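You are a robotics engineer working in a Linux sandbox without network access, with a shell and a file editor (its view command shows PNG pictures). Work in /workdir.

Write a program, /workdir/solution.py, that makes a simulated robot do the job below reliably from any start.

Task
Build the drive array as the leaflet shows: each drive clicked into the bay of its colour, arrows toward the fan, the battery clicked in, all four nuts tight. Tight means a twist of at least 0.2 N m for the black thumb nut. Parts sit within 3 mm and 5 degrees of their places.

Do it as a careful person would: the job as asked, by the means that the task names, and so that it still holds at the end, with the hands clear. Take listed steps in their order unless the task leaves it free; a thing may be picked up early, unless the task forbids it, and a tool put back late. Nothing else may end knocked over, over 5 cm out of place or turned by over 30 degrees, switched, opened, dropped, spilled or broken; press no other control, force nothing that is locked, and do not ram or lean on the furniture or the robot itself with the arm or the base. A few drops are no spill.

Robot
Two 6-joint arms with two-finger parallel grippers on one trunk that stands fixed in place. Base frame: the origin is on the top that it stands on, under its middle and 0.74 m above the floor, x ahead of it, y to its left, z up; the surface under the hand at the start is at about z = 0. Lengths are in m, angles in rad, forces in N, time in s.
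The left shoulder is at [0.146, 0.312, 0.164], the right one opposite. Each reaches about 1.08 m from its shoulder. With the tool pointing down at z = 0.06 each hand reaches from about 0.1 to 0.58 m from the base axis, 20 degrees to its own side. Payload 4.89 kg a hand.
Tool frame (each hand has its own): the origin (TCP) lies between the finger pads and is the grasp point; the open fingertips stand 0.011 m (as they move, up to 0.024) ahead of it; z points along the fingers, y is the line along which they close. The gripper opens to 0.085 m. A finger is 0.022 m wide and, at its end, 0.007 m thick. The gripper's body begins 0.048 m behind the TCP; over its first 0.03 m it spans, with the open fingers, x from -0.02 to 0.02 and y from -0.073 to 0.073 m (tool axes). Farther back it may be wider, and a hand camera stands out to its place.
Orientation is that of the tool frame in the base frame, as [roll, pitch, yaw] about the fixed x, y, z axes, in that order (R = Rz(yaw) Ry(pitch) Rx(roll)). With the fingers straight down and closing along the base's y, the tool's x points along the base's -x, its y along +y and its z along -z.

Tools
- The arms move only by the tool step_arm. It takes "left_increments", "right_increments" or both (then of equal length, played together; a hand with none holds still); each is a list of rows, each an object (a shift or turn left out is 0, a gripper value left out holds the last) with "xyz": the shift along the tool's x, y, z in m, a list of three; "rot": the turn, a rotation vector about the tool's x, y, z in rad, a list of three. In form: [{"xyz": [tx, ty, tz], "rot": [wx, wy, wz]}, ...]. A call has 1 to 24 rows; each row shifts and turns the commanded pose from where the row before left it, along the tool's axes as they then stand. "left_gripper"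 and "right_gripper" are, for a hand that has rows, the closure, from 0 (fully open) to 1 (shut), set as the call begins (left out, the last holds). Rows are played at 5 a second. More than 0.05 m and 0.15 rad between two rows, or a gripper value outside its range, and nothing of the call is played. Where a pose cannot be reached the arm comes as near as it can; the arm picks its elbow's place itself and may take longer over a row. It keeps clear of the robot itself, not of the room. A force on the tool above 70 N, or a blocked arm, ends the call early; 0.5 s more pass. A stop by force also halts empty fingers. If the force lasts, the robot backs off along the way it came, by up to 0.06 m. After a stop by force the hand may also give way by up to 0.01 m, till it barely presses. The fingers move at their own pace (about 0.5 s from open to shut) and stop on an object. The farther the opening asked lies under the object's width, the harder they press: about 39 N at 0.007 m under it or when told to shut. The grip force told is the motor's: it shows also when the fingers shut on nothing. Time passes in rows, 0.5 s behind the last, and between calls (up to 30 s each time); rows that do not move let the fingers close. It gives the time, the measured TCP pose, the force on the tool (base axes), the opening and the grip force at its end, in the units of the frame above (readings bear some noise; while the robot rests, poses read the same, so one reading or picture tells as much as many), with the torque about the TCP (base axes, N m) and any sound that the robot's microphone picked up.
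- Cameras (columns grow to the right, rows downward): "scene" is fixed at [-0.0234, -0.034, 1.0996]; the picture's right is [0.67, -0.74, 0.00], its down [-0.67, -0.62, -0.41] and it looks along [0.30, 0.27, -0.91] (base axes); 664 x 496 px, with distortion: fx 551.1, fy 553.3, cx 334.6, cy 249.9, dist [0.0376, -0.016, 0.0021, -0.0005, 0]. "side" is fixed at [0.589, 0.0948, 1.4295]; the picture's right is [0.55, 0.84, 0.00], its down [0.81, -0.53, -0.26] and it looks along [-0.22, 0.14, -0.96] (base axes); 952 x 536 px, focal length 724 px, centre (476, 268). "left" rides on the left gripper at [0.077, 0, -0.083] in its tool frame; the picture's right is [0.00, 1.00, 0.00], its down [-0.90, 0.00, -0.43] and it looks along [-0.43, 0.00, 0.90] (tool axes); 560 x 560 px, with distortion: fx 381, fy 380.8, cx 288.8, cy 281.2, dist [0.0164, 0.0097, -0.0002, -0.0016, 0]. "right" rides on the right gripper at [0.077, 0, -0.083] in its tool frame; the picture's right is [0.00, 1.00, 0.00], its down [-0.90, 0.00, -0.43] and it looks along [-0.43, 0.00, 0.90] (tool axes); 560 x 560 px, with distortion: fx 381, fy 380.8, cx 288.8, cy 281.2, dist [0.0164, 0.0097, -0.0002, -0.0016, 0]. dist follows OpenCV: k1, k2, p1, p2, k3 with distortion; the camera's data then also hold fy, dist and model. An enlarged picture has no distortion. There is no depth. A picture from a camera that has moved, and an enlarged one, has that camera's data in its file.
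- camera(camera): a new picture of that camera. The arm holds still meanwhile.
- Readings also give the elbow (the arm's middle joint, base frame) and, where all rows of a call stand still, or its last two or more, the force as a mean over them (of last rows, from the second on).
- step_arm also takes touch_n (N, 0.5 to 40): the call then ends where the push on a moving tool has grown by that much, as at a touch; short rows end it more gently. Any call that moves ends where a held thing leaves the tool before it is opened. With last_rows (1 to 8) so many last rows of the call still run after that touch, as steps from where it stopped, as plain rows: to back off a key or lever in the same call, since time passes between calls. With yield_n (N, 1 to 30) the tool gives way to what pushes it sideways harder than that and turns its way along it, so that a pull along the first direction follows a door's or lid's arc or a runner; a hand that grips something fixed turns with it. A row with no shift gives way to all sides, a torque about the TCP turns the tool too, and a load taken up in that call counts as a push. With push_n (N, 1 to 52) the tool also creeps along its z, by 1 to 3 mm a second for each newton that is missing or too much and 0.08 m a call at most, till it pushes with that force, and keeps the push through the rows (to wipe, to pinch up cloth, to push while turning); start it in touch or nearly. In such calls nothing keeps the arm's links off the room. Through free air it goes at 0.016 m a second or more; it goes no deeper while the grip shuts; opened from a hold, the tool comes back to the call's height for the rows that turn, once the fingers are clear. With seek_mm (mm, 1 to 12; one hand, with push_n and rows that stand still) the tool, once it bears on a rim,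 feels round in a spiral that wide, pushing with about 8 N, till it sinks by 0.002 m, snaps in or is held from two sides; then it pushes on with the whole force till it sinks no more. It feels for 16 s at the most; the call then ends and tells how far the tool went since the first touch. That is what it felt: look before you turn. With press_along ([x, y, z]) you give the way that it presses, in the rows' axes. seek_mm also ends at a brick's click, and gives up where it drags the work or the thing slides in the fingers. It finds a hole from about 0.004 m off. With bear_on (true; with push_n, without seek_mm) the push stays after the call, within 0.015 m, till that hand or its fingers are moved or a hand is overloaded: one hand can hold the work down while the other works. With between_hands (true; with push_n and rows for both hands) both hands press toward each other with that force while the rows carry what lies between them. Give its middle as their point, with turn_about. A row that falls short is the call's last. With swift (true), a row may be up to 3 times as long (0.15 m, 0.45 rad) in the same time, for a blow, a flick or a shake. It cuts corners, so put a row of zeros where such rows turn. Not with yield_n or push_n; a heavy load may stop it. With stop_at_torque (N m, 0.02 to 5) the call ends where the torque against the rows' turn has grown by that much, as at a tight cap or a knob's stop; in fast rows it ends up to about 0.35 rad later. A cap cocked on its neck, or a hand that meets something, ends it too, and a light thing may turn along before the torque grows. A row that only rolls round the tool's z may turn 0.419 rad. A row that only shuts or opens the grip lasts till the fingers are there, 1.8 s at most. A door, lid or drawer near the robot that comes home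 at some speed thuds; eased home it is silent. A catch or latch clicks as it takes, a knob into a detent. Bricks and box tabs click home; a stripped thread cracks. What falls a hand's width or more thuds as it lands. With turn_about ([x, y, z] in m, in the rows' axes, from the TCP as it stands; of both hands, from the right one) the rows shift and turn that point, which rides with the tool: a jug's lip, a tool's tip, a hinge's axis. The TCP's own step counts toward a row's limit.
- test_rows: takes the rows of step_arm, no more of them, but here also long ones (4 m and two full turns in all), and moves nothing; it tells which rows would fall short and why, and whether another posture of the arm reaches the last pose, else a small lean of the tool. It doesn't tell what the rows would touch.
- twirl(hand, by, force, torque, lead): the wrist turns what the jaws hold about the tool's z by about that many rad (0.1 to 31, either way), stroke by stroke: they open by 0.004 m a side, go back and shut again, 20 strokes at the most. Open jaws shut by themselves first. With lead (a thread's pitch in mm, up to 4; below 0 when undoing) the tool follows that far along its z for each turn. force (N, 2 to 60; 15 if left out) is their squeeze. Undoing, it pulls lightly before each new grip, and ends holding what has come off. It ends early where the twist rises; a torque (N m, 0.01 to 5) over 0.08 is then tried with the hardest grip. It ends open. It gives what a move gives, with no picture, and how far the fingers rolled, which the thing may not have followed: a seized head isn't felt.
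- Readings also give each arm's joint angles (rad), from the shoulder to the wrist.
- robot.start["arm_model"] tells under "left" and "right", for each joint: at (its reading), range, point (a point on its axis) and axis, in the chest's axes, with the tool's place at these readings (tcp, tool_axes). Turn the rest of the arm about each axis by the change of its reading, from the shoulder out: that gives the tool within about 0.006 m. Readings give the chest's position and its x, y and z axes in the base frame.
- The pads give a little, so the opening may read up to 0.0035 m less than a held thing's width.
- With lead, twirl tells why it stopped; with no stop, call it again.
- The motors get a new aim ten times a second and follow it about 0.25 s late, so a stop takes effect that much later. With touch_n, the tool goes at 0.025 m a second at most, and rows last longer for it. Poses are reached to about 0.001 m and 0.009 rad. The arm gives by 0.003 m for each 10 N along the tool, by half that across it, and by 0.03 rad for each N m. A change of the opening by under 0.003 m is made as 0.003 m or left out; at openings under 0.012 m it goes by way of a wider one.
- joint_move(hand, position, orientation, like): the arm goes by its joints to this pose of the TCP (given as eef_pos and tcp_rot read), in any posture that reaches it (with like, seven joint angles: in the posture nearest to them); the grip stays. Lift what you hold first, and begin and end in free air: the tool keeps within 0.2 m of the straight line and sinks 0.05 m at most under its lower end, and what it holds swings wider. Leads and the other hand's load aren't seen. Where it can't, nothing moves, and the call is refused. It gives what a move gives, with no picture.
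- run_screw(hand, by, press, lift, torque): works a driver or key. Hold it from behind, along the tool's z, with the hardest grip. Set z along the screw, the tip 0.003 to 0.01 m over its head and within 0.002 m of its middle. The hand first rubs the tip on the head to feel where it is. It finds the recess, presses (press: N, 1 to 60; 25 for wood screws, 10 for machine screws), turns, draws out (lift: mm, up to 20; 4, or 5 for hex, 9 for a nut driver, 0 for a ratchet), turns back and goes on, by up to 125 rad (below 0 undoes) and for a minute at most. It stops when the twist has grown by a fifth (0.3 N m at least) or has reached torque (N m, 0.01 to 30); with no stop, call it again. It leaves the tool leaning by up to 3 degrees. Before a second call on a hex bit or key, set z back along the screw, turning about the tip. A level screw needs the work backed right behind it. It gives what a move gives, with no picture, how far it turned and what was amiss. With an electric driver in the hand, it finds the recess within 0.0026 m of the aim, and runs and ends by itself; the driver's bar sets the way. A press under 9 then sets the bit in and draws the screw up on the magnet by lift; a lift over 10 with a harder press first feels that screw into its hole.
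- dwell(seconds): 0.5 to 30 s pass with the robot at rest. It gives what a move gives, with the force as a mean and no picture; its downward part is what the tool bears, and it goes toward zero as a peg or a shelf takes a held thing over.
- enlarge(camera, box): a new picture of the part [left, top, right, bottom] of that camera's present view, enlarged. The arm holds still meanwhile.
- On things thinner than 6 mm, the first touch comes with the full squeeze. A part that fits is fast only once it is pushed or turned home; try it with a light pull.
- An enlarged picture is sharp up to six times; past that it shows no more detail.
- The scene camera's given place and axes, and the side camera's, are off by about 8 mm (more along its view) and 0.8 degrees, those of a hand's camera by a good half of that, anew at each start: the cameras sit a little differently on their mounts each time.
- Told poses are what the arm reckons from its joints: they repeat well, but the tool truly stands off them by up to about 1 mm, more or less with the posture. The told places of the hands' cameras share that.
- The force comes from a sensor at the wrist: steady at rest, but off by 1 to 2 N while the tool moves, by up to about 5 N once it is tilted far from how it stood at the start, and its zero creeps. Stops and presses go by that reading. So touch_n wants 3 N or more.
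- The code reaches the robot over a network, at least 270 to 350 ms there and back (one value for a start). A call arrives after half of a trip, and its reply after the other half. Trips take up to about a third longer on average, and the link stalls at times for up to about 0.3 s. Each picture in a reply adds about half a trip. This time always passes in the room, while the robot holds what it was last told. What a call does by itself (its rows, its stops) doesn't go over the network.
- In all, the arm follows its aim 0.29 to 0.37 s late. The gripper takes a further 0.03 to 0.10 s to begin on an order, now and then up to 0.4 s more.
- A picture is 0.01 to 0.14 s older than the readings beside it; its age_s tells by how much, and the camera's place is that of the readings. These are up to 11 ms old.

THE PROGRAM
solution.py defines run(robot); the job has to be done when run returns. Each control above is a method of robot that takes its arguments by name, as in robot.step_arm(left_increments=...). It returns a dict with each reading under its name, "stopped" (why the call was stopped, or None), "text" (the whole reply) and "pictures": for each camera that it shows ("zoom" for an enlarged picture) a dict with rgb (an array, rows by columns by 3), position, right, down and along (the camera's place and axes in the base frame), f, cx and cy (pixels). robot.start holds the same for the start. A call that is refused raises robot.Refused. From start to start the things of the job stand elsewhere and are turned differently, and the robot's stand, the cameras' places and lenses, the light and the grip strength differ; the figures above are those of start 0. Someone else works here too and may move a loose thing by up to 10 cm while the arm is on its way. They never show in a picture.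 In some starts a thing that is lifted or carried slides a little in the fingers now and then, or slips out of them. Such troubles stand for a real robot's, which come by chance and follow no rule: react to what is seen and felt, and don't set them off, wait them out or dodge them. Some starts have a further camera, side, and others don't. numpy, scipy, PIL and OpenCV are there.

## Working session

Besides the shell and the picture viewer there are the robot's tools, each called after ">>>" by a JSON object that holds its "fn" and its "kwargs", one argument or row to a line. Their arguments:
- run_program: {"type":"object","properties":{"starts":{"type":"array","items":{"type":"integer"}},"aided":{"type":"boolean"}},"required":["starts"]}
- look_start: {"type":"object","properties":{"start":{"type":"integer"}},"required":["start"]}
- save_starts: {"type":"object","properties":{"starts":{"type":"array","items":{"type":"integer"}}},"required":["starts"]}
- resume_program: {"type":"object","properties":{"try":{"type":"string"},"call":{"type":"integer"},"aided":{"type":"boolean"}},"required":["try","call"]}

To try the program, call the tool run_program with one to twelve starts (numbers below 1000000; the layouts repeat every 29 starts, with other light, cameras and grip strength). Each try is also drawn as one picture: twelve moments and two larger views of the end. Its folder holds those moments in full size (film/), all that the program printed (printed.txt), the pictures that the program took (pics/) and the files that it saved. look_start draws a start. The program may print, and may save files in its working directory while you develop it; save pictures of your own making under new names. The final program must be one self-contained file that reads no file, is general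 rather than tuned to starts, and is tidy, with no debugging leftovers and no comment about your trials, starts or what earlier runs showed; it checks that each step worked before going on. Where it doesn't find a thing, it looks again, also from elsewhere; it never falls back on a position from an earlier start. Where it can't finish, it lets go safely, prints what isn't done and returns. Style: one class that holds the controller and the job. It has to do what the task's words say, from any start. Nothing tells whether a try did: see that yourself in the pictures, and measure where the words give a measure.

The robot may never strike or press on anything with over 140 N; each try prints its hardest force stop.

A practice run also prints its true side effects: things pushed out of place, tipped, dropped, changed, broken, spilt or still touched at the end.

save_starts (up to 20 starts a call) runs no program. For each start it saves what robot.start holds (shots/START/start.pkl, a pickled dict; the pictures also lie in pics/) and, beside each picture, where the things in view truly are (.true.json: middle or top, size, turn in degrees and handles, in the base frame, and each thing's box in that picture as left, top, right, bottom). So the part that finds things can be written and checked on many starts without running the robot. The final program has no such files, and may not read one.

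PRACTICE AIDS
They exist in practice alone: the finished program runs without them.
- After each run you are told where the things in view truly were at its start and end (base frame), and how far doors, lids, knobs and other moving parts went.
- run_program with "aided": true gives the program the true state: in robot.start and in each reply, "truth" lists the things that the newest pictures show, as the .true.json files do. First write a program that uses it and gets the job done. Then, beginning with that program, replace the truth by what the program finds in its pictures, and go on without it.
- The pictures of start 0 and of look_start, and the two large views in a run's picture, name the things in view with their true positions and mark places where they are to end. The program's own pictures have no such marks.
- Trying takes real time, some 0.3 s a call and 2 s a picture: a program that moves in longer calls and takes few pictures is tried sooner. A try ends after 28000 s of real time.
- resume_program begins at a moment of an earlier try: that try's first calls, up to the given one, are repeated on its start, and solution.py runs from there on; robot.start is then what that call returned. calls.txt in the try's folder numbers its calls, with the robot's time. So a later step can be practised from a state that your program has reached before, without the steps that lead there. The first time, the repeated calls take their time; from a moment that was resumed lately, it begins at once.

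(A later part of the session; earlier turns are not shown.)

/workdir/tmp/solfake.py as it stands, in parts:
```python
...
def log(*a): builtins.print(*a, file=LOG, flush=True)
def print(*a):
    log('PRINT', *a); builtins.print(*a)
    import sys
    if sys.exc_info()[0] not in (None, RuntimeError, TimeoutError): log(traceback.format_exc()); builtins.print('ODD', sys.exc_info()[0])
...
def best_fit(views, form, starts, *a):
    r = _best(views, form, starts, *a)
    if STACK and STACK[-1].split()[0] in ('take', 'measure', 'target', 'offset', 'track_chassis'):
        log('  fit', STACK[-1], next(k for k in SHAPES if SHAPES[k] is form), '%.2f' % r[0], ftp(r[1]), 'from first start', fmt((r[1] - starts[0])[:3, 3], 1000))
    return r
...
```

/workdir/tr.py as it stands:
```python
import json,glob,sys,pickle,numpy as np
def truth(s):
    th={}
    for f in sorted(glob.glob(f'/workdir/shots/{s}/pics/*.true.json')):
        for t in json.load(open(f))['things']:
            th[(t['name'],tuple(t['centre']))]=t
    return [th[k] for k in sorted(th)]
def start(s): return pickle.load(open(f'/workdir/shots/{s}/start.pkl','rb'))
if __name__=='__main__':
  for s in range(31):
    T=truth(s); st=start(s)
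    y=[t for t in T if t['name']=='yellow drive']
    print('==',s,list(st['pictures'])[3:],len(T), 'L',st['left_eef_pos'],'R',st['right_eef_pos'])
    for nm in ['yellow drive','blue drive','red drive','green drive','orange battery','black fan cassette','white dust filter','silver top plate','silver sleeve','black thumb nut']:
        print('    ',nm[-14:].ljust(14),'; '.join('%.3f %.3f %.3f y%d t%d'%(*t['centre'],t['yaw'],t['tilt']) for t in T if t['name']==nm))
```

```bash
cd /workdir; for r in runs/013_start* runs/015_start* runs/010_start* runs/021_start* runs/022_start* runs/016_start* runs/024_start150; do n=$(grep -c "fit offset plate" $r/log.txt); echo "$r $n: $(grep "fit offset plate" $r/log.txt | sed 's/  fit offset plate plate //; s/from first start//' | awk '{print $1, $6, $7,$8,$9, "|"}' | head -8 | tr '\n' ' ')"; done; cat src/b_vision.py
```

```text
runs/013_start29 1: 0.67 t0.3 [-0.4 1.0 -0.4] | 
runs/013_start30 1: 0.69 t0.2 [0.4 0.5 0.5] | 
runs/013_start31 1: 0.69 t0.2 [0.7 -0.0 0.3] | 
runs/013_start32 1: 0.73 t0.3 [0.5 -0.5 -0.1] | 
runs/013_start33 1: 0.71 t0.1 [0.4 0.5 0.1] | 
runs/013_start34 1: 0.70 t0.2 [0.3 0.5 1.0] | 
runs/013_start35 1: 0.72 t0.3 [-0.8 0.8 0.5] | 
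runs/013_start38 1: 0.72 t0.2 [0.6 0.1 1.0] | 
runs/013_start42 1: 0.70 t0.1 [-0.6 -0.3 0.5] | 
runs/013_start44 1: 0.70 t0.4 [0.5 0.3 1.2] | 
runs/013_start49 6: 0.73 t0.9 [-0.8 0.7 2.7] | 0.72 t0.9 [-1.0 0.3 2.7] | 0.73 t0.9 [-1.1 -0.2 2.8] | 0.74 t0.9 [-1.2 -0.4 2.7] | 0.73 t0.9 [-1.3 -0.4 2.9] | 0.72 t0.2 [-1.1 -0.7 0.9] | 
runs/013_start51 1: 0.75 t0.5 [-0.6 -0.3 -0.6] | 
runs/015_start65 1: 0.67 t0.2 [0.7 0.6 1.0] | 
runs/015_start66 1: 0.71 t0.1 [0.6 0.2 0.5] | 
runs/015_start68 0: 
runs/015_start69 1: 0.70 t0.1 [-0.4 0.4 0.3] | 
runs/015_start70 1: 0.72 t0.2 [-0.3 -0.1 0.2] | 
runs/015_start72 1: 0.74 t0.2 [-0.7 -0.0 -0.2] | 
runs/015_start74 1: 0.72 t0.2 [-0.2 0.1 0.3] | 
runs/015_start75 1: 0.73 t0.4 [-0.6 -0.6 -0.8] | 
runs/015_start76 1: 0.74 t0.4 [0.0 0.1 -0.5] | 
runs/015_start77 1: 0.70 t0.1 [0.3 -0.3 0.2] | 
runs/015_start79 1: 0.73 t0.3 [1.0 0.4 -0.1] | 
runs/015_start81 1: 0.71 t0.1 [-0.6 0.3 -0.0] | 
runs/010_start0 1: 0.77 t0.2 [0.3 0.4 0.4] | 
runs/010_start4 1: 0.75 t0.7 [-0.3 -0.5 2.4] | 
runs/010_start9 1: 0.76 t0.5 [0.9 -0.1 -0.1] | 
runs/021_start102 1: 0.74 t0.3 [-0.2 -0.3 -0.3] | 
runs/021_start110 0: 
runs/021_start111 1: 0.67 t0.2 [-0.4 0.7 0.3] | 
runs/021_start112 1: 0.73 t0.3 [-0.3 -0.5 0.0] | 
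runs/021_start113 0: 
runs/021_start114 0: 
runs/021_start115 1: 0.68 t0.2 [0.1 -0.4 0.7] | 
runs/021_start117 1: 0.68 t0.2 [-0.2 0.3 0.8] | 
runs/021_start121 0: 
runs/021_start125 1: 0.71 t0.2 [-0.7 0.2 0.8] | 
runs/021_start95 0: 
runs/021_start97 1: 0.71 t0.2 [0.6 -0.1 -0.6] | 
runs/022_start110 1: 0.70 t0.1 [-0.1 0.4 0.7] | 
runs/022_start112 1: 0.73 t0.3 [-0.6 -0.3 -0.4] | 
runs/022_start113 1: 0.71 t0.5 [0.7 0.0 0.1] | 
runs/022_start114 1: 0.72 t0.1 [-0.3 -0.1 0.7] | 
runs/022_start115 1: 0.75 t0.1 [-0.9 -0.4 -0.0] | 
runs/022_start117 1: 0.69 t0.2 [-0.3 0.1 0.6] | 
runs/022_start121 0: 
runs/022_start124 1: 0.72 t0.1 [-0.3 0.7 0.6] | 
runs/022_start125 1: 0.71 t0.2 [-0.9 0.2 0.9] | 
runs/022_start139 1: 0.70 t0.1 [-0.3 0.7 0.1] | 
runs/022_start140 1: 0.72 t0.2 [0.1 0.6 1.1] | 
runs/022_start142 1: 0.69 t0.1 [0.7 0.6 0.8] | 
runs/016_start102 0: 
runs/016_start104 0: 
runs/016_start107 0: 
runs/016_start82 0: 
runs/016_start83 0: 
runs/016_start84 0: 
runs/016_start85 0: 
runs/016_start86 0: 
runs/016_start87 0: 
runs/016_start91 0: 
runs/016_start95 0: 
runs/016_start97 0: 
runs/024_start150 15: 0.69 t0.6 [0.5 -0.7 0.1] | 0.70 t0.6 [0.6 -0.4 0.1] | 0.71 t0.7 [0.8 -0.6 0.0] | 0.70 t0.7 [0.7 -0.6 0.2] | 0.71 t0.6 [0.3 -0.4 0.4] | 0.67 t0.6 [0.8 -0.4 0.2] | 0.70 t0.6 [1.0 -0.4 0.3] | 0.71 t0.7 [0.5 -0.5 0.2] | 


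# ---------------------------------------------------------------- pictures

def told_pose(picture):
    """The camera's pose as the robot tells it: x to the picture's right, y down, z along the view."""
    axes = np.array([picture['right'], picture['down'], picture['along']]).T
    return pose(picture['position'], Rotation.from_matrix(axes).as_rotvec())


def make_view(picture, correction, balls):
    """An undistorted picture with its camera, its edges, and the pixels that the robot (balls that cover it) leaves clear."""
    smooth = cv2.GaussianBlur(picture['rgb'].astype(np.float32), (0, 0), np.clip(picture['f'] / 1000, 0.7, 1.5))
    view = Record(told=told_pose(picture), camera=told_pose(picture) @ correction, f=picture['f'], rgb=smooth, edges=edge_field(smooth),
                  centre=np.array([picture['cx'], picture['cy']]) - 0.5)
    covered = np.zeros(smooth.shape[:2], np.uint8)
    for pixel, depth, radius in zip(project(view, balls[:, :3]), apply(inverse(view.camera), balls[:, :3])[:, 2], balls[:, 3]):
        if depth > 1.5 * radius:
            cv2.circle(covered, pixel.round().astype(int).tolist(), int(view.f * radius / depth), 1, -1)
    view.clear = covered == 0
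    return view


def brightness(rgb):
    return np.maximum(np.maximum(rgb[..., 0], rgb[..., 1]), rgb[..., 2])


def edge_field(rgb):
    """Squared colour gradients at twice their angle, so that their sign drops out, relative to the brightness around."""
    gx, gy = (cv2.Sobel(rgb, -1, *order, scale=1 / 8) for order in ((1, 0), (0, 1)))
    level = cv2.GaussianBlur(brightness(rgb), (0, 0), 5) + 25
    return np.stack([dot(gx, gx) - dot(gy, gy), 2 * dot(gx, gy)], -1) / level[..., None] ** 2


def project(view, points):
    seen = apply(inverse(view.camera), points)
    return view.f * seen[..., :2] / np.maximum(seen[..., 2:], 1e-3) + view.centre


def on_level(view, pixels, height):
    """Where the rays through pixels meet a level plane."""
    rays = np.concatenate([(pixels - view.centre) / view.f, np.ones_like(pixels[..., :1])], -1) @ view.camera[:3, :3].T
    return view.camera[:3, 3] + rays * (height - view.camera[2, 3]) / rays[..., 2:]


def in_frame(view, pixels, border=3):
    return np.all((pixels > border) & (pixels < np.array(view.rgb.shape[1::-1]) - 1 - border), axis=-1)


def look_up(image, pixels):
    grid = np.atleast_3d(pixels[None] if pixels.ndim == 2 else pixels).astype(np.float32)
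    return cv2.remap(image, grid, None, cv2.INTER_LINEAR).reshape(*pixels.shape[:-1], -1)


def hue_match(rgb, colour):
    """From 0 to 1, how well pixels fit one of the kit's strong colours."""
    hue, saturation, value = np.moveaxis(cv2.cvtColor(np.float32(rgb).reshape(1, -1, 3), cv2.COLOR_RGB2HSV)[0], -1, 0)
    middle, width, least = HUES[colour]
    match = np.clip(1.5 - np.abs((hue - middle + 180) % 360 - 180) / width, 0, 1) * np.clip((saturation - least) / 0.1 + 0.5, 0, 1)
    return (match * (value > 20)).reshape(np.shape(rgb)[:-1])


def label_places():
    return [(colour, np.array([side * LABEL_X, BAYS[colour], 0])) for colour in DRIVES for side in (-1, 1)]


def find_labels(view):
    """The chassis' pose and the pixels of its colour labels, as (pose, {label number: pixel}); None if not seen."""
    blobs, grain = [], (view.camera[2, 3] - DECK) / view.f
    for colour in DRIVES:
        mask = (hue_match(view.rgb, colour) > 0.5).astype(np.uint8)
        for contour in cv2.findContours(mask, cv2.RETR_EXTERNAL, cv2.CHAIN_APPROX_NONE)[0]:
            if len(contour) > 12 and in_frame(view, contour).all():
                rim = on_level(view, contour[:, 0].astype(float), DECK)[:, :2].astype(np.float32) * 1000
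                sides, moments = np.sort(cv2.minAreaRect(rim)[1]), cv2.moments(rim)
                if np.allclose(sides / 1000 + grain, LABEL, rtol=0.2, atol=grain) and moments['m00'] > 0.75 * sides.prod():
                    blobs.append((colour, np.array([moments['m10'], moments['m01'], 0]) / moments['m00'] / 1000 + UP * DECK))
    places = label_places()
    pairs = [(k, spot) for k, (colour, _) in enumerate(places) for seen, spot in blobs if seen == colour]
    best = None, {}
    for (i, a), (j, b) in itertools.combinations(pairs, 2):
        seen, drawn = b - a, places[j][1] - places[i][1]
        if np.linalg.norm(drawn) > 0.06 and abs(np.linalg.norm(seen) / np.linalg.norm(drawn) - 1) < 0.08:
            T = pose((a + b) / 2) @ spin(np.arctan2(*seen[1::-1]) - np.arctan2(*drawn[1::-1])) @ pose(-(places[i][1] + places[j][1]) / 2)
            found = {k: project(view, spot) for k, spot in pairs if np.linalg.norm(apply(T, places[k][1]) - spot) < 0.006}
            if len(found) > len(best[1]):
                best = T, found
    return best if len(best[1]) >= 5 else None


def fit_mount(views):
    """The error in the camera's told place, and the chassis' pose, from several views of the labels."""
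    sightings = [(view, *found) for view in views if (found := find_labels(view))]
    if len(sightings) < 3:
        return None
    first, places = sightings[0][1], np.array([place for _, place in label_places()])

    def misfit(x):
        correction, chassis = pose(x[:3], x[3:6]), shifted(first @ spin(x[9]), x[6:9])
        rows = [x[:6] / [0.02, 0.02, 0.02, 0.03, 0.03, 0.03], [x[8] / 0.003]]
        for view, _, found in sightings:
            seen = apply(inverse(view.told @ correction) @ chassis, places[list(found)])
            rows.append(((seen[:, :2] - (np.array(list(found.values())) - view.centre) / view.f * seen[:, 2:]) * 1000).ravel())
        return np.concatenate(rows)

    fit = least_squares(misfit, np.zeros(10), x_scale=0.001, loss='soft_l1', f_scale=0.5)
    return pose(fit.x[:3], fit.x[3:6]), shifted(first @ spin(fit.x[9]), fit.x[6:9]), np.median(np.abs(fit.fun[7:])) / 1000
```

```bash
cd /workdir; cat src/b2_shapes.py; cat st.py; cat ms.py
```

```text
# ---------------------------------------------------------------- shapes, and fitting them to edges in pictures

def ring(diameter, count=24):
    angles = (np.arange(count) + 0.5) * 2 * np.pi / count
    return np.stack([np.cos(angles), np.sin(angles)], 1) * diameter / 2


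def oblong(width, length):
    return np.array([(1, 1), (-1, 1), (-1, -1), (1, -1)]) * (width / 2, length / 2)


def sides_of(outline, height):
    """Starts, ends and outward normals of the sides of a level outline."""
    starts = np.c_[outline, np.full(len(outline), height)]
    ends = np.roll(starts, -1, 0)
    return starts, ends, unit(np.cross(ends - starts, UP))


def edge(start, end, first, second, chamfer=0.0, smooth=False):
    """Rows of samples along an edge: point, direction, the normals of its two faces, chamfer, smoothness."""
    length = np.linalg.norm(end - start)
    count = max(1, round(np.sqrt(length / 0.0008) - 1.2))
    return [np.r_[start + (end - start) * (k + 0.5) / count, (end - start) / length, first, second, chamfer, smooth]
            for k in range(count)]


def mark(outline, height, normal=UP):
    """The edges of a print or a hole on a level face."""
    return [row for start, end, _ in zip(*sides_of(outline, height)) for row in edge(start, end, normal, normal)], []


def prism(outline, low, high, chamfer=0.0):
    """The edges of an upright prism, and the planes that bound it."""
    starts, ends, normals = sides_of(outline, low)
    lift, rows = UP * (high - low), []
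    for start, end, normal, before in zip(starts, ends, normals, np.roll(normals, 1, 0)):
        rows += edge(start, end, normal, -UP, chamfer) + edge(start + lift, end + lift, normal, UP, chamfer)
        rows += edge(start, start + lift, normal, before, chamfer, len(outline) > 4)
    return rows, [np.r_[np.c_[normals, dot(normals, starts)], [(0, 0, 1, high), (0, 0, -1, -low)]]]


def shape(*pieces):
    return Record(edges=np.array([row for rows, _ in pieces for row in rows]), solids=[solid for _, solids in pieces for solid in solids])


def arrows():
    return [np.array([(0, -0.0048), (0.0076, 0.0046), (-0.0076, 0.0046)]) + (x, 0) for x in (-0.0227, 0, 0.0227)]


def make_shapes():
    shapes = {}
    for kind in BAYS:
        width, thickness, height = SIZES[kind]
        prints = [mark(arrow, height / 2) for arrow in arrows() if kind in DRIVES]
        shapes[kind] = shape(prism(oblong(width, thickness), -height / 2, height / 2, 0.0013), *prints)
    for kind, body in (('sleeve', [prism(ring(0.016), -0.043, 0.043)]),
                       ('nut', [prism(ring(0.027, 12), -0.004, 0.008), prism(ring(0.0144, 12), -0.008, -0.004)])):
        shapes[kind] = shape(*body, *(mark(ring(0.007, 12), end * SIZES[kind][2] / 2, end * UP) for end in (-1, 1)))
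    holes = [mark(ring(0.008, 12) + post, side * 0.0015, side * UP) for post in POSTS for side in (-1, 1)]
    handle = prism(oblong(*HANDLE[:2]), HANDLE_TOP - HANDLE[2] - 0.0015, HANDLE_TOP - 0.0015, 0.0032)
    shapes['plate'], shapes['handle'] = shape(prism(oblong(*SIZES['plate'][:2]), -0.0015, 0.0015), *holes, handle), shape(handle)
    slots = [mark(oblong(*np.add(SIZES[kind][:2], 0.0016)) + (0, y), 0) for kind, y in BAYS.items()]
    labels = [mark(oblong(*LABEL) + place[:2], 0) for _, place in label_places()]
    posts = [piece for post in POSTS for piece in (prism(ring(0.006, 16) + post, 0, POST_TOP - 0.001), mark(ring(0.0043, 12) + post, POST_TOP))]
    shapes['chassis'] = shape(*slots, *labels, *posts, mark(oblong(*CHASSIS[:2]), 0))
    shapes['post'] = shape(prism(ring(0.006, 16), -0.011, -0.001), mark(ring(0.0043, 12), 0))
    return shapes


def box_solid(T, size):
    normals = np.r_[T[:3, :3].T, -T[:3, :3].T]
    return np.c_[normals, normals @ T[:3, 3] + np.tile(size, 2) / 2]


def hidden(points, eye, solids):
    """Which points are hidden from the eye by convex solids, each given as rows of (normal, offset)."""
    if not len(solids) or not len(points):
        return np.zeros(len(points), bool)
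    planes, firsts = np.concatenate(solids), np.cumsum([0] + [len(solid) for solid in solids[:-1]])
    rate, room = (eye - points) @ planes[:, :3].T + 1e-12, planes[:, 3] - points @ planes[:, :3].T
    enter = np.maximum.reduceat(np.where(rate < 0, room / rate, 0), firsts, axis=1)
    leave = np.minimum.reduceat(np.where(rate > 0, room / rate, 1), firsts, axis=1)
    return np.any(np.maximum(enter, 0) < leave, axis=1)


def in_sight(view, points, solids):
    """Which points are in the picture, and hidden neither by the robot nor by the solids."""
    pixels = project(view, points)
    seen = in_frame(view, pixels) & (apply(inverse(view.camera), points)[:, 2] > 0.03)
    seen[seen] = view.clear[tuple(pixels[seen, ::-1].round().astype(int).T)]
    seen[seen] = ~hidden(points[seen], view.camera[:3, 3], solids)
    return seen


def visible_edges(view, form, T, solids):
    """Points, directions and weights of the edge samples of a shape at pose T that a view shows."""
    point, along, first, second = np.split(form.edges[:, :12], 4, axis=1)
    chamfer, smooth = form.edges[:, 12:13], form.edges[:, 13] > 0
    eye = apply(inverse(T), view.camera[:3, 3])
    ray = unit(eye - point)
    facing = np.stack([dot(first, ray), dot(second, ray)])
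    outline = facing.min(0) <= 0
    inward = np.where(outline[:, None], np.where((np.abs(facing[0]) < np.abs(facing[1]))[:, None], second, first), (first + second) / 2)
    point = point - chamfer * inward
    seen = (facing.max(0) > 0) & (outline | ~smooth) & (np.abs(dot(along, ray)) < 0.998)
    seen[seen] = ~hidden(point[seen], eye, [solid - (0, 0, 0, 0.0012) for solid in form.solids])
    seen[seen] = in_sight(view, apply(T, point[seen]), solids)
    return point[seen], along[seen], np.where(outline | (chamfer[:, 0] == 0), 1, 0.3)[seen]


def nearby_edges(view, form, T, solids, reach):
    """For each visible sample: how a move of the shape shifts it across its edge, and the picture's edges within reach."""
    point, along, weight = visible_edges(view, form, T, solids)
    if len(point) < 3:
        return None
    M = inverse(view.camera) @ T
    seen = apply(M, point)
    plane = unit(np.cross(seen, along @ M[:3, :3].T))
    across, grain = unit(plane[:, :2]), seen[:, 2] * np.linalg.norm(plane[:, :2], axis=1) / view.f
    steps = np.arange(-(half := min(int(reach / grain.min()) + 3, 70)), half + 1.0)
    found = look_up(view.edges, project(view, apply(T, point))[:, None] + steps[:, None] * across[:, None])
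    x, y = across.T[..., None]
    strength = np.sqrt(np.maximum(found[..., 0] * (x * x - y * y) + found[..., 1] * 2 * x * y, 0))
    before, peak, after = strength[:, :-2], strength[:, 1:-1], strength[:, 2:]
    place = steps[1:-1] + np.clip((after - before) / (2 * (2 * peak - before - after) + 1e-9), -0.5, 0.5)
    normal = plane @ M[:3, :3]
    return Record(motion=np.c_[normal, np.cross(point, normal)], weight=weight, grain=grain[:, None], offset=place * grain[:, None],
                  trust=((peak > before) & (peak >= after)) * peak ** 2 / (peak ** 2 + FAINT ** 2), contrast=peak)


def fit_shape(views, form, start, give, solids=(), reach=0.003):
    """The pose near the start at which a shape's edges lie on those in the views; give is how freely it moves, in its own axes."""
    T, stiffness = start, np.diag(1 / np.array(give) ** 2)
    for widths in np.geomspace(reach, 0.0003, 12).reshape(3, 4):
        sights = [sight for view in views if (sight := nearby_edges(view, form, T, solids, 2.5 * widths[0]))]
        moved, move = np.concatenate(step_between(start, T)), np.zeros(6)
        for width in widths:
            matrix, vector = stiffness.copy(), -stiffness @ moved
            for sight in sights:
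                spread = np.maximum(width, 0.7 * sight.grain)
                pull = sight.trust * sight.contrast ** 0.5 * np.exp(-0.5 * ((sight.offset - (sight.motion @ move)[:, None]) / spread) ** 2)
                total = pull.sum(1) + 1e-9
                weighted = sight.motion.T * sight.weight * total / (total + 0.05) / spread[:, 0] ** 2 / 4
                matrix += weighted @ sight.motion
                vector += weighted @ (dot(pull, sight.offset) / total)
            move = np.linalg.solve(matrix, vector)
        T = T @ pose(move[:3], move[3:])
    return T


def support(views, form, T, solids=()):
    """From 0 to 1, how much of what should be seen of a shape's edges the views do show."""
    shown = due = 0
    for view in views:
        if sight := nearby_edges(view, form, T, solids, 0.001):
            near = np.exp(-0.5 * (sight.offset / np.maximum(0.0005, 0.8 * sight.grain)) ** 2)
            shown, due = shown + sight.weight @ (sight.trust * near).max(1), due + sight.weight.sum()
    return shown / (due + 5)


def best_fit(views, form, starts, give, solids=(), reach=0.003):
    """The best supported of the fits from several starts, as (support, pose)."""
    fits = [fit_shape(views, form, start, give, solids, reach) for start in starts]
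    scores = [support(views, form, T, solids) for T in fits]
    return max(scores), fits[np.argmax(scores)]


SHAPES = make_shapes()
# restore a job's state from a run's index; views from its pictures
import sys,time,pickle,glob,json
exec(''.join(open(f'/workdir/src/{f}.py').read() for f in ('a_head','b_vision','b2_shapes','b3_search','c_motion','d_look','e_job')))
from tr import start
np.set_printoptions(precision=1,suppress=True,linewidth=170)
def ftp(T): return str(T[:3,3]*1000)+' y%.1f t%.1f'%(np.degrees(heading(T)),np.degrees(np.arccos(np.clip(T[2,2],-1,1))))
def index(run):
    I=pickle.load(open(f'/workdir/runs/{run}/index.pkl','rb'))
    F=[f for f in sorted(glob.glob(f'/workdir/runs/{run}/pics/*.png'),key=lambda f:int(f.split('/')[-1].split('_')[0])) if '/000_' not in f]
    for i,f in zip(I,F): i['file']=f
    return I
def job(run,i):
    j=DriveArrayJob(Record(Refused=RuntimeError,start=start(int(run.split('start')[1])%29))); j.hand=i['hand']; j.chassis,j.bench=i['chassis'],i['bench']; j.unseen=-1
    j.parts=[Record(**{'support':.9 if p['sure'] else .4,**p}) for p in i['parts']]; j.decoys=i.get('decoys',[])
    for h in HANDS: j.aim[h]=skeleton(j.arms[h],j.parked(h))[0][0]
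    j.aim[j.hand]=i['tool']
    return j
def view(i):
    p=json.load(open(i['file'][:-3]+'json')); p['rgb']=cv2.imread(i['file'])[...,::-1].copy()
    b=hand_balls(i['gap'])[3:]; v=make_view(p,i['correction'],np.c_[apply(i['tool'],b[:,:3]),b[:,3]]); v.tool=i['tool']; return v
def why(self,hand,T,gap,boxes):
    arm,other=self.arms[hand],HANDS[hand==HANDS[0]]
    q=posture_for(arm,T[None])
    if not np.all((q>arm.low)&(q<arm.high)): k=np.flatnonzero(~((q>arm.low)&(q<arm.high))[0])[0]; return ['lim%d:%.2f'%(k,q[0][k])]
    T,capsules=skeleton(arm,q); balls=hand_balls(gap); gripper,radii=apply(T,balls[:,:3]),balls[:,3]
    links,lr=capsule_balls(capsules[1:]); wrist,wr=capsule_balls(capsules[3:])
    body=skeleton(self.arms[other],self.parked(other))[1]+capsules[:2]
    gaps=[box_gaps(gripper,boxes)-radii-np.where(radii>.01,.005,.001),box_gaps(links,boxes)-lr-.005,capsule_gaps(gripper,body)-radii-.012,capsule_gaps(wrist,body)-wr-.012]
    m=[g.min() for g in gaps]; k=int(np.argmin(m)); n=gaps[k].argmin()
    b=np.argmin([box_gaps((gripper,links)[k][0,n][None],[b])[0] for b in boxes]) if k<2 else 0
    return [['gb','lb','gs','ws'][k]+'%d/%d:%.0f'%(n,b-len(boxes),m[k]*1000)]
# ms.py run:n run:n ... -> v/ps.png (pictures of several runs)
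import sys,pickle,glob,cv2,numpy as np
ims=[]; S=int(sys.argv[1][1:]) if sys.argv[1][0]=='s' else 420
for a in [a for a in sys.argv[1:] if a[0]!='s']:
    run,n=a.split(':'); run=run.replace('_','_start'); I=pickle.load(open(f'/workdir/runs/{run}/index.pkl','rb'))
    F=[f for f in sorted(glob.glob(f'/workdir/runs/{run}/pics/*.png'),key=lambda f:int(f.split('/')[-1].split('_')[0])) if '/000_' not in f]
    M={i['n']:f for i,f in zip(I,F)}; n=min(M,key=lambda m:abs(m-int(n)))
    im=cv2.imread(M[n]); im=(255*(im/255.)**0.7).astype(np.uint8); im=cv2.resize(im,(S,S),interpolation=cv2.INTER_AREA); cv2.putText(im,a.split(':')[0][4:]+':%d'%n,(4,18),0,.6,(0,255,255),2); ims.append(im)
k=min(len(ims),max(1,1300//S)); ims+=[ims[0]*0]*(-len(ims)%k)
cv2.imwrite('/workdir/v/ps.png',np.vstack([np.hstack(ims[i:i+k]) for i in range(0,len(ims),k)]))
```

```bash
cd /workdir; cat > t44.py <<'E'
import glob,re,numpy as np,collections
D=collections.defaultdict(list)
for f in sorted(glob.glob('runs/0[12][2345]_start*/log.txt')+glob.glob('runs/021_start*/log.txt')):
    L=open(f).read().split('\n')
    for a,b in zip(L,L[1:]):
        if a.startswith('  fit offset') and b.startswith('OFFSET ['):
            k=a.split()[2]; s=float(a.split()[4]); v=[float(x) for x in re.findall(r'-?\d+\.\d+',b)]
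            D['drive' if k in ('red','green','blue','yellow') else k].append((s,np.hypot(v[0],v[1]),v[2],v[4],f.split('/')[1]))
for k,v in D.items():
    a=np.array([x[:4] for x in v]); print(k,len(v))
    for n,name in enumerate(('score','xy','z','tilt')):
        o=np.argsort(a[:,n] if n==0 else -a[:,n])[:7]
        print('  ',name,'med %.2f'%np.median(a[:,n]),' '.join('%.2f(%s)'%(a[i,n],v[i][4].replace('start','')) for i in o))
E
python t44.py; grep -h PRINT runs/0{13,15,24}_start*/log.txt | sort | uniq -c | sort -rn
```

```text
battery 59
   score med 0.80 0.74(021_121) 0.75(013_49) 0.75(021_113) 0.75(013_44) 0.75(024_153) 0.76(013_33) 0.76(022_142)
   xy med 0.42 1.53(013_34) 1.22(021_121) 1.12(022_121) 1.08(013_51) 0.99(024_145) 0.85(022_110) 0.85(024_160)
   z med 0.20 2.50(024_153) 1.40(022_117) 1.30(015_77) 1.30(024_146) 1.10(024_148) 1.10(013_31) 1.10(021_121)
   tilt med 0.30 1.30(013_49) 1.00(013_29) 1.00(021_121) 0.90(015_76) 0.80(024_145) 0.70(015_75) 0.70(013_33)
drive 240
   score med 0.86 0.76(013_51) 0.79(013_51) 0.79(015_76) 0.79(022_121) 0.80(013_34) 0.80(013_34) 0.80(015_76)
   xy med 0.45 1.71(013_44) 1.17(021_114) 1.13(024_148) 1.13(024_169) 1.08(024_172) 1.08(024_148) 1.04(013_33)
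   z med -0.10 2.80(013_44) 2.20(024_169) 1.60(024_147) 1.60(024_146) 1.60(024_169) 1.50(013_35) 1.50(022_125)
   tilt med 0.40 1.00(013_44) 0.90(021_114) 0.90(024_172) 0.80(013_51) 0.80(015_77) 0.80(021_110) 0.80(015_72)
fan 59
   score med 0.79 0.71(013_51) 0.73(015_65) 0.73(024_172) 0.74(013_34) 0.76(015_77) 0.76(013_30) 0.76(022_114)
   xy med 0.36 1.00(024_149) 0.91(021_95) 0.85(024_145) 0.85(021_112) 0.81(013_32) 0.71(022_121) 0.60(015_69)
   z med -0.50 0.80(013_44) 0.70(013_35) 0.70(024_153) 0.60(024_146) 0.50(013_38) 0.50(024_169) 0.30(021_115)
   tilt med 0.50 1.10(024_146) 1.00(013_31) 0.90(024_149) 0.90(015_69) 0.80(013_49) 0.80(015_77) 0.70(013_38)
filter 59
   score med 0.80 0.75(024_148) 0.76(021_117) 0.76(022_113) 0.76(022_125) 0.77(022_112) 0.77(021_113) 0.78(013_35)
   xy med 0.90 1.84(024_146) 1.55(024_150) 1.50(021_113) 1.36(013_30) 1.36(021_115) 1.34(024_171) 1.30(022_140)
   z med -0.90 0.60(022_125) 0.40(013_38) 0.30(024_169) 0.20(013_44) 0.20(021_102) 0.20(022_114) -0.00(021_115)
   tilt med 0.60 0.90(024_153) 0.80(013_30) 0.80(015_79) 0.80(013_44) 0.80(024_145) 0.80(024_150) 0.80(022_113)
sleeve 234
   score med 0.79 0.68(024_172) 0.69(015_65) 0.69(015_77) 0.69(015_65) 0.69(024_169) 0.72(013_44) 0.72(015_75)
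   xy med 0.61 1.49(015_77) 1.30(024_160) 1.24(024_151) 1.20(024_146) 1.20(013_49) 1.14(024_169) 1.12(022_142)
   z med 0.80 3.90(024_146) 3.30(024_147) 2.90(013_32) 2.80(015_76) 2.80(021_115) 2.80(024_151) 2.70(015_77)
   tilt med 0.20 1.90(013_32) 1.50(021_112) 1.00(024_160) 0.70(015_75) 0.70(022_113) 0.60(024_147) 0.60(013_34)
plate 72
   score med 0.71 0.66(024_147) 0.67(013_29) 0.67(021_111) 0.67(015_65) 0.67(024_150) 0.68(021_117) 0.68(024_150)
   xy med 0.67 1.36(013_49) 1.30(013_49) 1.26(013_49) 1.21(024_147) 1.13(013_35) 1.12(013_49) 1.10(024_160)
   z med 0.30 2.90(013_49) 2.80(013_49) 2.70(013_49) 2.70(013_49) 2.70(013_49) 1.20(013_44) 1.10(022_140)
   tilt med 0.20 0.90(013_49) 0.90(013_49) 0.90(013_49) 0.90(013_49) 0.90(013_49) 0.80(024_150) 0.70(024_150)
nut 660
   score med 0.88 0.81(022_139) 0.81(013_32) 0.82(022_117) 0.82(013_34) 0.82(013_32) 0.82(015_76) 0.83(021_97)
   xy med 0.81 3.05(013_35) 3.00(013_29) 2.92(013_29) 2.91(013_35) 2.73(015_75) 2.68(013_30) 2.55(022_113)
   z med 1.90 5.90(013_35) 5.30(015_79) 5.30(013_35) 5.30(024_146) 5.30(024_146) 5.30(013_44) 5.20(024_146)
   tilt med 0.10 0.50(013_35) 0.40(024_160) 0.40(024_146) 0.40(013_51) 0.40(022_115) 0.40(022_110) 0.40(021_125)
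     33 PRINT The drive array is built.
     20 PRINT plate: it does not sit in its place
      4 PRINT nut: the fingers met something on their way down
      2 PRINT sleeve: it slipped out of the fingers
      2 PRINT plate: it slipped out of the fingers
      2 PRINT nut: it is not where it was
      1 PRINT plate: the fingers met something on their way down
      1 PRINT plate: the fingers did not get hold of it
      1 PRINT plate: no grip on it is in reach
      1 PRINT nut: the left arm finds no way to fold back
      1 PRINT nut: the fingers did not get hold of it
      1 PRINT nut: it slipped out of the fingers
      1 PRINT nut: it sits askew in the fingers
      1 PRINT green: it is not to be seen in its place
      1 PRINT battery: it slipped out of the fingers
      1 PRINT Stopped: too many attempts have failed. Not done: plate, nut, nut, nut, nut.
      1 PRINT Stopped: too many attempts have failed. Not done: battery, fan, filter, sleeve, sleeve, sleeve, sleeve, plate, nut, nut, nut, nut.
      1 PRINT Stopped: the left arm finds no way to fold back. Not done: nut.
```

```bash
cd /workdir; cat > t45.py <<'E'
import glob,re,numpy as np,collections
v=[]
for f in sorted(glob.glob('runs/0[12][2345]_start*/log.txt')+glob.glob('runs/021_start*/log.txt')):
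    L=open(f).read().split('\n'); t=False
    for a in L:
        if ' twir ' in a: t='rose to the torque' in a; z=float(re.findall(r'-?\d+\.\d+',a)[2])
        if a.startswith('OFFSET [') and t:
            x=[float(x) for x in re.findall(r'-?\d+\.\d+',a)]; v.append((np.hypot(x[0],x[1]),x[2],z,f.split('/')[1])); t=False
a=np.array([x[:3] for x in v]); print(len(v))
for n,name in enumerate(('xy','z','tcpz')):
    o=np.argsort(-a[:,n])[:10]
    print(name,'med %.2f sd %.2f'%(np.median(a[:,n]),a[:,n].std()),' '.join('%.2f(%s)'%(a[i,n],v[i][3].replace('start','')) for i in o))
E
python t45.py; grep -n -B22 -A6 "PRINT green" runs/024_start172/log.txt | cut -c1-230; grep -n -B8 -A3 "OFFSET.* 2.5\]" runs/024_start153/log.txt | head -20| cut -c1-200
```

```text
240
xy med 0.94 sd 0.62 2.92(013_29) 2.91(013_35) 2.73(015_75) 2.53(015_65) 2.44(013_30) 2.44(022_113) 2.28(021_117) 2.28(021_112) 2.28(024_145) 2.24(022_125)
z med 1.10 sd 0.60 2.80(022_140) 2.60(013_44) 2.50(013_32) 2.40(013_35) 2.40(024_146) 2.40(024_169) 2.30(013_44) 2.30(013_34) 2.30(013_34) 2.20(024_169)
tcpz med 163.30 sd 0.78 165.70(013_34) 165.20(022_140) 165.20(022_142) 164.80(013_35) 164.80(022_140) 164.80(024_146) 164.80(013_35) 164.70(013_44) 164.70(015_79) 164.60(013_44)
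187-174 step R 312s [226.5 97.7 157.7] [0.1 -0.8 0.0] F [0.6 0.4 -1.6] g12.8  
188-175 step R 314s [225.6 97.7 156.2] [0.1 -0.7 0.0] F [0.6 0.3 -1.7] g12.8  
189-176 step R 316s [226.2 97.9 150.2] [0.1 -0.9 0.0] F [0.8 0.2 -0.8] g12.8 touch_n=4 stopped in row 6 (right hand): TOUCH
190-177 step R 317s [225.3 97.5 163.6] [0.1 -0.7 0.0] F [0.4 0.2 -1.8] g12.8  
191-178 step R 319s [226.2 97.7 171.5] [0.1 -0.7 0.0] F [0.4 -0.2 -1.5] g12.8  
192-179 pic enter green/measure [75, 120, 514, 560]
193-  fit measure green 0.88 [226.2 97.4 117.3] y-0.1 t0.2 from first start [-0.1 0.0 -2.5]
194-INHAND [0.8 -0.1 54.2] y0.1 t179.3 moved [0.8 -0.1 0.7]
195-  fit track_chassis chassis 0.84 [227.0 89.7 45.1] y0.0 t0.0 from first start [-0.1 -0.0 0.1]
196-GOAL [227.0 97.7 71.0] y0.0 t0.0
197-180 step R 321s [225.4 97.8 157.2] [-0.4 -0.3 0.0] F [0.1 -0.1 -1.9] g12.8  
198-181 step R 323s [225.4 97.8 157.2] [-0.4 -0.8 0.0] F [-0.1 -0.4 -2.2] g12.8  
199-182 step R 325s [225.1 97.5 151.5] [-0.4 -0.7 0.0] F [-0.2 0.0 -0.6] g12.8 touch_n=4 stopped in row 5 (right hand): TOUCH
200-183 step R 342s [224.6 96.9 147.2] [0.3 -1.3 1.4] F [1.2 0.8 6.1] g12.8 push_n=9 seek_mm=3 the right tool went since the first touch: [-0.0007, -0.0008, -0.004]
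201-184 step R 344s [225.5 97.5 146.9] [-0.3 -0.6 0.0] F [4.4 1.7 9.4] g12.8  
202-185 step R 347s [230.5 97.5 121.4] [-0.2 -1.5 -0.3] F [17.1 0.6 23.2] g13.1 touch_n=30 
203-186 step R 349s [227.6 97.6 122.6] [-0.2 -1.3 -0.2] F [10.2 2.2 9.1] g12.8  OFF 9
204-187 step R 351s [227.5 97.7 122.8] [-0.3 -1.2 -0.2] F [0.2 0.2 -0.4] g20.3 c=0.76 
205-188 step R 353s [224.2 96.4 177.9] [-0.9 -0.3 -0.2] F [0.1 -0.4 -0.4] g20.3  
206-189 pic push_home green/offset green [27, 18, 559, 549]
207-  fit track_chassis chassis 0.77 [226.7 89.6 45.2] y0.0 t0.0 from first start [-0.3 -0.1 0.2]
208-  fit offset green green 0.30 [227.9 97.3 73.9] y-0.8 t0.9 from first start [1.2 -0.3 2.9]
209:PRINT green: it is not to be seen in its place
210-===== recover green [226.7 97.6 71.0] y0.0 t0.0
211-190 step R 355s [224.3 97.2 218.0] [-0.9 -0.3 -0.2] F [-0.3 -0.3 -0.6] g20.3  
212-===== inspect green [226.7 97.6 71.0] y0.0 t0.0
213-192 step R 358s [247.9 92.2 273.4] [0.0 3.3 -16.2] F [0.2 0.4 -0.8] g85.1 c=0.0 
214-193 pic inspect green [174, 120, 402, 348]
215-195 step R 364s [220.6 78.1 274.0] [-0.1 3.0 -108.4] F [-0.1 0.0 -0.6] g85.1 c=0.0 
89-101 step L 175s [227.5 200.1 109.7] [-0.1 0.5 -179.9] F [-0.2 -0.0 -1.2] g20.0 touch_n=4 
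90-102 step L 177s [227.6 199.8 91.1] [-0.1 0.5 -179.8] F [-7.5 3.5 29.2] g20.0 touch_n=30 heard: snap | stopped in row 10 (left hand): TOUCH
91-103 step L 179s [227.5 199.9 91.2] [-0.1 0.5 -179.9] F [1.0 -0.1 -3.8] g20.0  
92-104 step L 181s [227.7 200.0 92.1] [-0.1 0.5 -179.9] F [0.4 -0.1 -1.0] g27.1 c=0.68 
93-105 step L 182s [227.4 199.9 151.6] [-0.1 0.5 -179.8] F [-0.0 0.4 -0.4] g27.1  
94-106 pic push_home battery/offset battery [60, 99, 505, 545]
95-  fit track_chassis chassis 0.88 [227.6 90.1 44.8] y0.0 t0.1 from first start [-0.3 0.1 -0.2]
96-  fit offset battery battery 0.75 [227.6 200.1 57.5] y-179.9 t0.2 from first start [0.0 0.0 2.5]
97:OFFSET [-0.0 -0.0 2.5] y0.1 t0.2
98-===== install yellow [238.9 269.8 61.8] y0.1 t0.3
99-WAY left cost 0.25 gap 25 grip [1.9 0.0 53.4] y0.0 t8.0 take [240.5 269.9 115.2] y0.0 t7.7 put [229.5 131.1 124.4] y0.0 t8.0
100-110 step L 188s [241.1 269.2 165.0] [-0.2 -7.7 -179.9] F [-0.2 -0.0 -0.3] g24.4 c=0.71 
```

```bash
cd /workdir; sed -n 165,260p runs/024_start172/log.txt | cut -c1-230; python ms.py 024_172:171 024_172:179 024_172:189 024_172:193 024_172:195 024_172:197
```

```text
160 pic take green [154, 142, 444, 431]
  fit take green green 0.91 [239.7 389.8 61.8] y-0.1 t0.4 from first start [0.3 -0.4 0.6]
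161 step R 288s [239.1 390.0 150.9] [-0.4 -0.9 0.0] F [0.4 0.2 -0.6] g25.2  
162 step R 291s [238.9 389.8 115.6] [-0.4 -0.9 0.0] F [0.0 0.2 -0.1] g25.2 touch_n=5 
163 step R 293s [238.9 389.9 115.7] [-0.3 -0.9 0.0] F [-0.3 0.6 0.0] g12.8 c=1.0 
164 step R 296s [238.9 389.9 150.5] [-0.4 -0.9 0.0] F [0.3 0.2 -1.4] g12.8 touch_n=15 
166 step R 301s [227.3 97.8 171.1] [-0.0 0.0 0.0] F [0.3 0.7 -1.5] g12.8  
167 pic enter green/measure [72, 118, 514, 560]
  fit measure green 0.88 [226.3 97.6 117.0] y-0.1 t0.8 from first start [0.7 0.1 -2.9]
INHAND [0.6 -0.1 54.4] y0.1 t179.3 moved [0.6 -0.1 0.9]
  fit track_chassis chassis 0.84 [227.1 89.7 45.1] y0.0 t0.0 from first start [-0.2 -0.5 0.1]
GOAL [227.1 97.7 71.0] y0.0 t0.0
168 step R 303s [225.2 97.8 157.2] [0.1 -1.1 0.0] F [0.1 -0.0 -1.2] g12.8  
169 step R 306s [226.1 98.2 150.1] [0.2 -1.2 0.0] F [1.4 0.0 -1.8] g12.8 touch_n=4 stopped in row 7 (right hand): TOUCH
170 step R 307s [225.6 97.7 163.7] [0.1 -0.7 0.0] F [0.1 0.0 -1.6] g12.8  
171 step R 308s [225.6 97.7 171.7] [0.1 -0.7 0.0] F [0.3 -0.2 -1.4] g12.8  
172 pic enter green/measure [74, 118, 515, 560]
  fit measure green 0.88 [225.8 97.4 117.3] y-0.1 t0.2 from first start [0.2 -0.0 -2.3]
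INHAND [0.9 -0.1 54.2] y0.1 t179.3 moved [0.9 -0.1 0.7]
  fit track_chassis chassis 0.84 [227.1 89.7 45.0] y-0.0 t0.0 from first start [-0.0 -0.0 0.0]
GOAL [227.1 97.7 71.0] y-0.0 t0.0
173 step R 311s [225.7 97.8 157.4] [-0.5 -0.3 0.0] F [0.3 0.3 -1.6] g12.8  
174 step R 312s [226.5 97.7 157.7] [0.1 -0.8 0.0] F [0.6 0.4 -1.6] g12.8  
175 step R 314s [225.6 97.7 156.2] [0.1 -0.7 0.0] F [0.6 0.3 -1.7] g12.8  
176 step R 316s [226.2 97.9 150.2] [0.1 -0.9 0.0] F [0.8 0.2 -0.8] g12.8 touch_n=4 stopped in row 6 (right hand): TOUCH
177 step R 317s [225.3 97.5 163.6] [0.1 -0.7 0.0] F [0.4 0.2 -1.8] g12.8  
178 step R 319s [226.2 97.7 171.5] [0.1 -0.7 0.0] F [0.4 -0.2 -1.5] g12.8  
179 pic enter green/measure [75, 120, 514, 560]
  fit measure green 0.88 [226.2 97.4 117.3] y-0.1 t0.2 from first start [-0.1 0.0 -2.5]
INHAND [0.8 -0.1 54.2] y0.1 t179.3 moved [0.8 -0.1 0.7]
  fit track_chassis chassis 0.84 [227.0 89.7 45.1] y0.0 t0.0 from first start [-0.1 -0.0 0.1]
GOAL [227.0 97.7 71.0] y0.0 t0.0
180 step R 321s [225.4 97.8 157.2] [-0.4 -0.3 0.0] F [0.1 -0.1 -1.9] g12.8  
181 step R 323s [225.4 97.8 157.2] [-0.4 -0.8 0.0] F [-0.1 -0.4 -2.2] g12.8  
182 step R 325s [225.1 97.5 151.5] [-0.4 -0.7 0.0] F [-0.2 0.0 -0.6] g12.8 touch_n=4 stopped in row 5 (right hand): TOUCH
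183 step R 342s [224.6 96.9 147.2] [0.3 -1.3 1.4] F [1.2 0.8 6.1] g12.8 push_n=9 seek_mm=3 the right tool went since the first touch: [-0.0007, -0.0008, -0.004]
184 step R 344s [225.5 97.5 146.9] [-0.3 -0.6 0.0] F [4.4 1.7 9.4] g12.8  
185 step R 347s [230.5 97.5 121.4] [-0.2 -1.5 -0.3] F [17.1 0.6 23.2] g13.1 touch_n=30 
186 step R 349s [227.6 97.6 122.6] [-0.2 -1.3 -0.2] F [10.2 2.2 9.1] g12.8  OFF 9
187 step R 351s [227.5 97.7 122.8] [-0.3 -1.2 -0.2] F [0.2 0.2 -0.4] g20.3 c=0.76 
188 step R 353s [224.2 96.4 177.9] [-0.9 -0.3 -0.2] F [0.1 -0.4 -0.4] g20.3  
189 pic push_home green/offset green [27, 18, 559, 549]
  fit track_chassis chassis 0.77 [226.7 89.6 45.2] y0.0 t0.0 from first start [-0.3 -0.1 0.2]
  fit offset green green 0.30 [227.9 97.3 73.9] y-0.8 t0.9 from first start [1.2 -0.3 2.9]
PRINT green: it is not to be seen in its place
===== recover green [226.7 97.6 71.0] y0.0 t0.0
190 step R 355s [224.3 97.2 218.0] [-0.9 -0.3 -0.2] F [-0.3 -0.3 -0.6] g20.3  
===== inspect green [226.7 97.6 71.0] y0.0 t0.0
192 step R 358s [247.9 92.2 273.4] [0.0 3.3 -16.2] F [0.2 0.4 -0.8] g85.1 c=0.0 
193 pic inspect green [174, 120, 402, 348]
195 step R 364s [220.6 78.1 274.0] [-0.1 3.0 -108.4] F [-0.1 0.0 -0.6] g85.1 c=0.0 
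196 pic inspect green [186, 127, 400, 341]
198 step R 369s [207.8 105.1 274.0] [-0.1 2.6 160.4] F [0.2 0.0 -0.1] g85.1 c=0.0 
199 pic inspect green [172, 122, 399, 350]
INSPECT True [248.9 97.5 80.6] y0.3 t131.6
===== install green [248.9 97.5 80.6] y0.3 t131.6
WAY None
===== turn_up green [248.9 97.5 80.6] y0.3 t131.6
WAY None
WAY right cost 0.56 gap 25 grip [-39.8 0.0 -53.8] y-0.0 t135.0 take [262.7 97.3 146.1] y0.1 t3.4 put [97.8 124.0 79.8] y90.0 t45.0
203 step R 385s [263.6 97.2 195.8] [-0.1 -3.7 179.8] F [0.4 0.5 -1.2] g24.8 c=0.71 
204 pic turn_up green/take green [145, 66, 451, 373]
  fit take green green 0.82 [249.0 98.0 79.6] y0.3 t131.4 from first start [0.1 0.6 -1.0]
205 step R 387s [262.1 98.4 179.8] [0.4 -3.2 -179.7] F [0.5 0.4 -1.0] g24.8  
206 step R 389s [263.7 97.3 180.0] [-0.6 -3.8 -179.7] F [0.3 -0.0 -0.8] g24.8  
207 step R 390s [262.5 97.1 179.9] [-0.6 -3.3 -179.7] F [0.4 0.0 -0.5] g24.8  
208 step R 393s [262.8 97.8 144.6] [-0.6 -3.3 -179.7] F [0.2 0.0 -0.1] g24.8 touch_n=5 
209 step R 395s [262.9 97.8 144.7] [-0.6 -3.3 -179.7] F [-0.2 0.3 0.2] g13.1 c=1.0 
210 step R 398s [262.8 97.7 179.7] [-0.6 -3.3 -179.7] F [-0.3 0.9 -2.2] g13.1 touch_n=15 
212 step R 405s [98.8 125.4 115.6] [-0.6 -44.7 -89.8] F [0.2 -0.2 -0.2] g12.8  
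213 step R 406s [98.8 125.4 115.6] [-0.6 -44.9 -89.8] F [0.3 -0.2 -0.3] g12.8  
214 pic turn_up green/set_down/measure [96, 45, 510, 459]
  fit measure green 0.74 [97.4 72.5 76.4] y-127.8 t89.5 from first start [-0.3 0.5 -1.8]
INHAND [10.2 0.3 65.0] y-179.9 t45.6 moved [0.3 0.3 -1.2]
215 step R 409s [98.5 124.6 92.4] [-0.7 -44.2 -89.7] F [0.4 -0.7 -0.6] g12.8  
216 step R 411s [98.3 124.9 76.8] [-0.6 -44.7 -89.8] F [0.4 -0.4 0.1] g12.8 touch_n=3.5 stopped in row 8 (right hand): TOUCH
217 step R 413s [98.2 124.6 77.2] [-0.7 -44.2 -89.7] F [0.1 -0.7 0.5] g20.3 c=0.76 
218 step R 415s [98.3 124.6 127.5] [-0.7 -44.2 -89.7] F [0.0 -0.8 0.5] g20.3  
===== inspect green [97.5 71.9 37.8] y-140.6 t89.7
220 step R 420s [119.7 71.8 241.2] [0.2 3.1 -2.8] F [-0.1 0.3 -1.0] g84.8 c=0.0 
221 pic  [174, 110, 416, 352]
223 step R 426s [97.2 52.5 241.9] [0.0 3.0 -94.6] F [0.2 0.8 -1.0] g84.8 c=0.0 
224 pic  [169, 106, 407, 345]
226 step R 431s [77.6 75.2 241.8] [-0.1 2.6 173.8] F [0.4 0.2 -0.5] g84.8 c=0.0 
227 pic  [169, 110, 410, 351]
229 step R 444s [99.3 202.4 206.7] [0.4 23.0 89.9] F [-0.2 -0.4 0.5] g84.8 c=0.0 
230 pic  [179, 154, 405, 379]
INSPECT True [97.0 72.5 37.7] y-21.2 t90.1
===== install green [97.0 72.5 37.7] y-21.2 t90.1
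WAY None
===== turn_up green [97.0 72.5 37.7] y-21.2 t90.1
WAY right cost 0.87 gap 25 grip [-39.8 0.0 53.8] y0.0 t45.0 take [97.1 126.4 77.4] y89.6 t45.1 put [97.8 30.5 107.8] y90.0 t45.0
234 step R 453s [98.4 146.7 193.3] [27.0 -31.4 -135.8] F [-0.5 -0.1 0.8] g24.8 c=0.71 
235 step R 456s [97.3 127.6 128.1] [-0.4 -45.0 -90.8] F [0.3 -0.3 0.5] g24.8 c=0.71 
236 pic turn_up green/take green [151, 142, 448, 440]
  fit take green green 0.80 [97.1 72.5 38.3] y-42.6 t90.1 from first start [0.1 -0.0 0.6]
```

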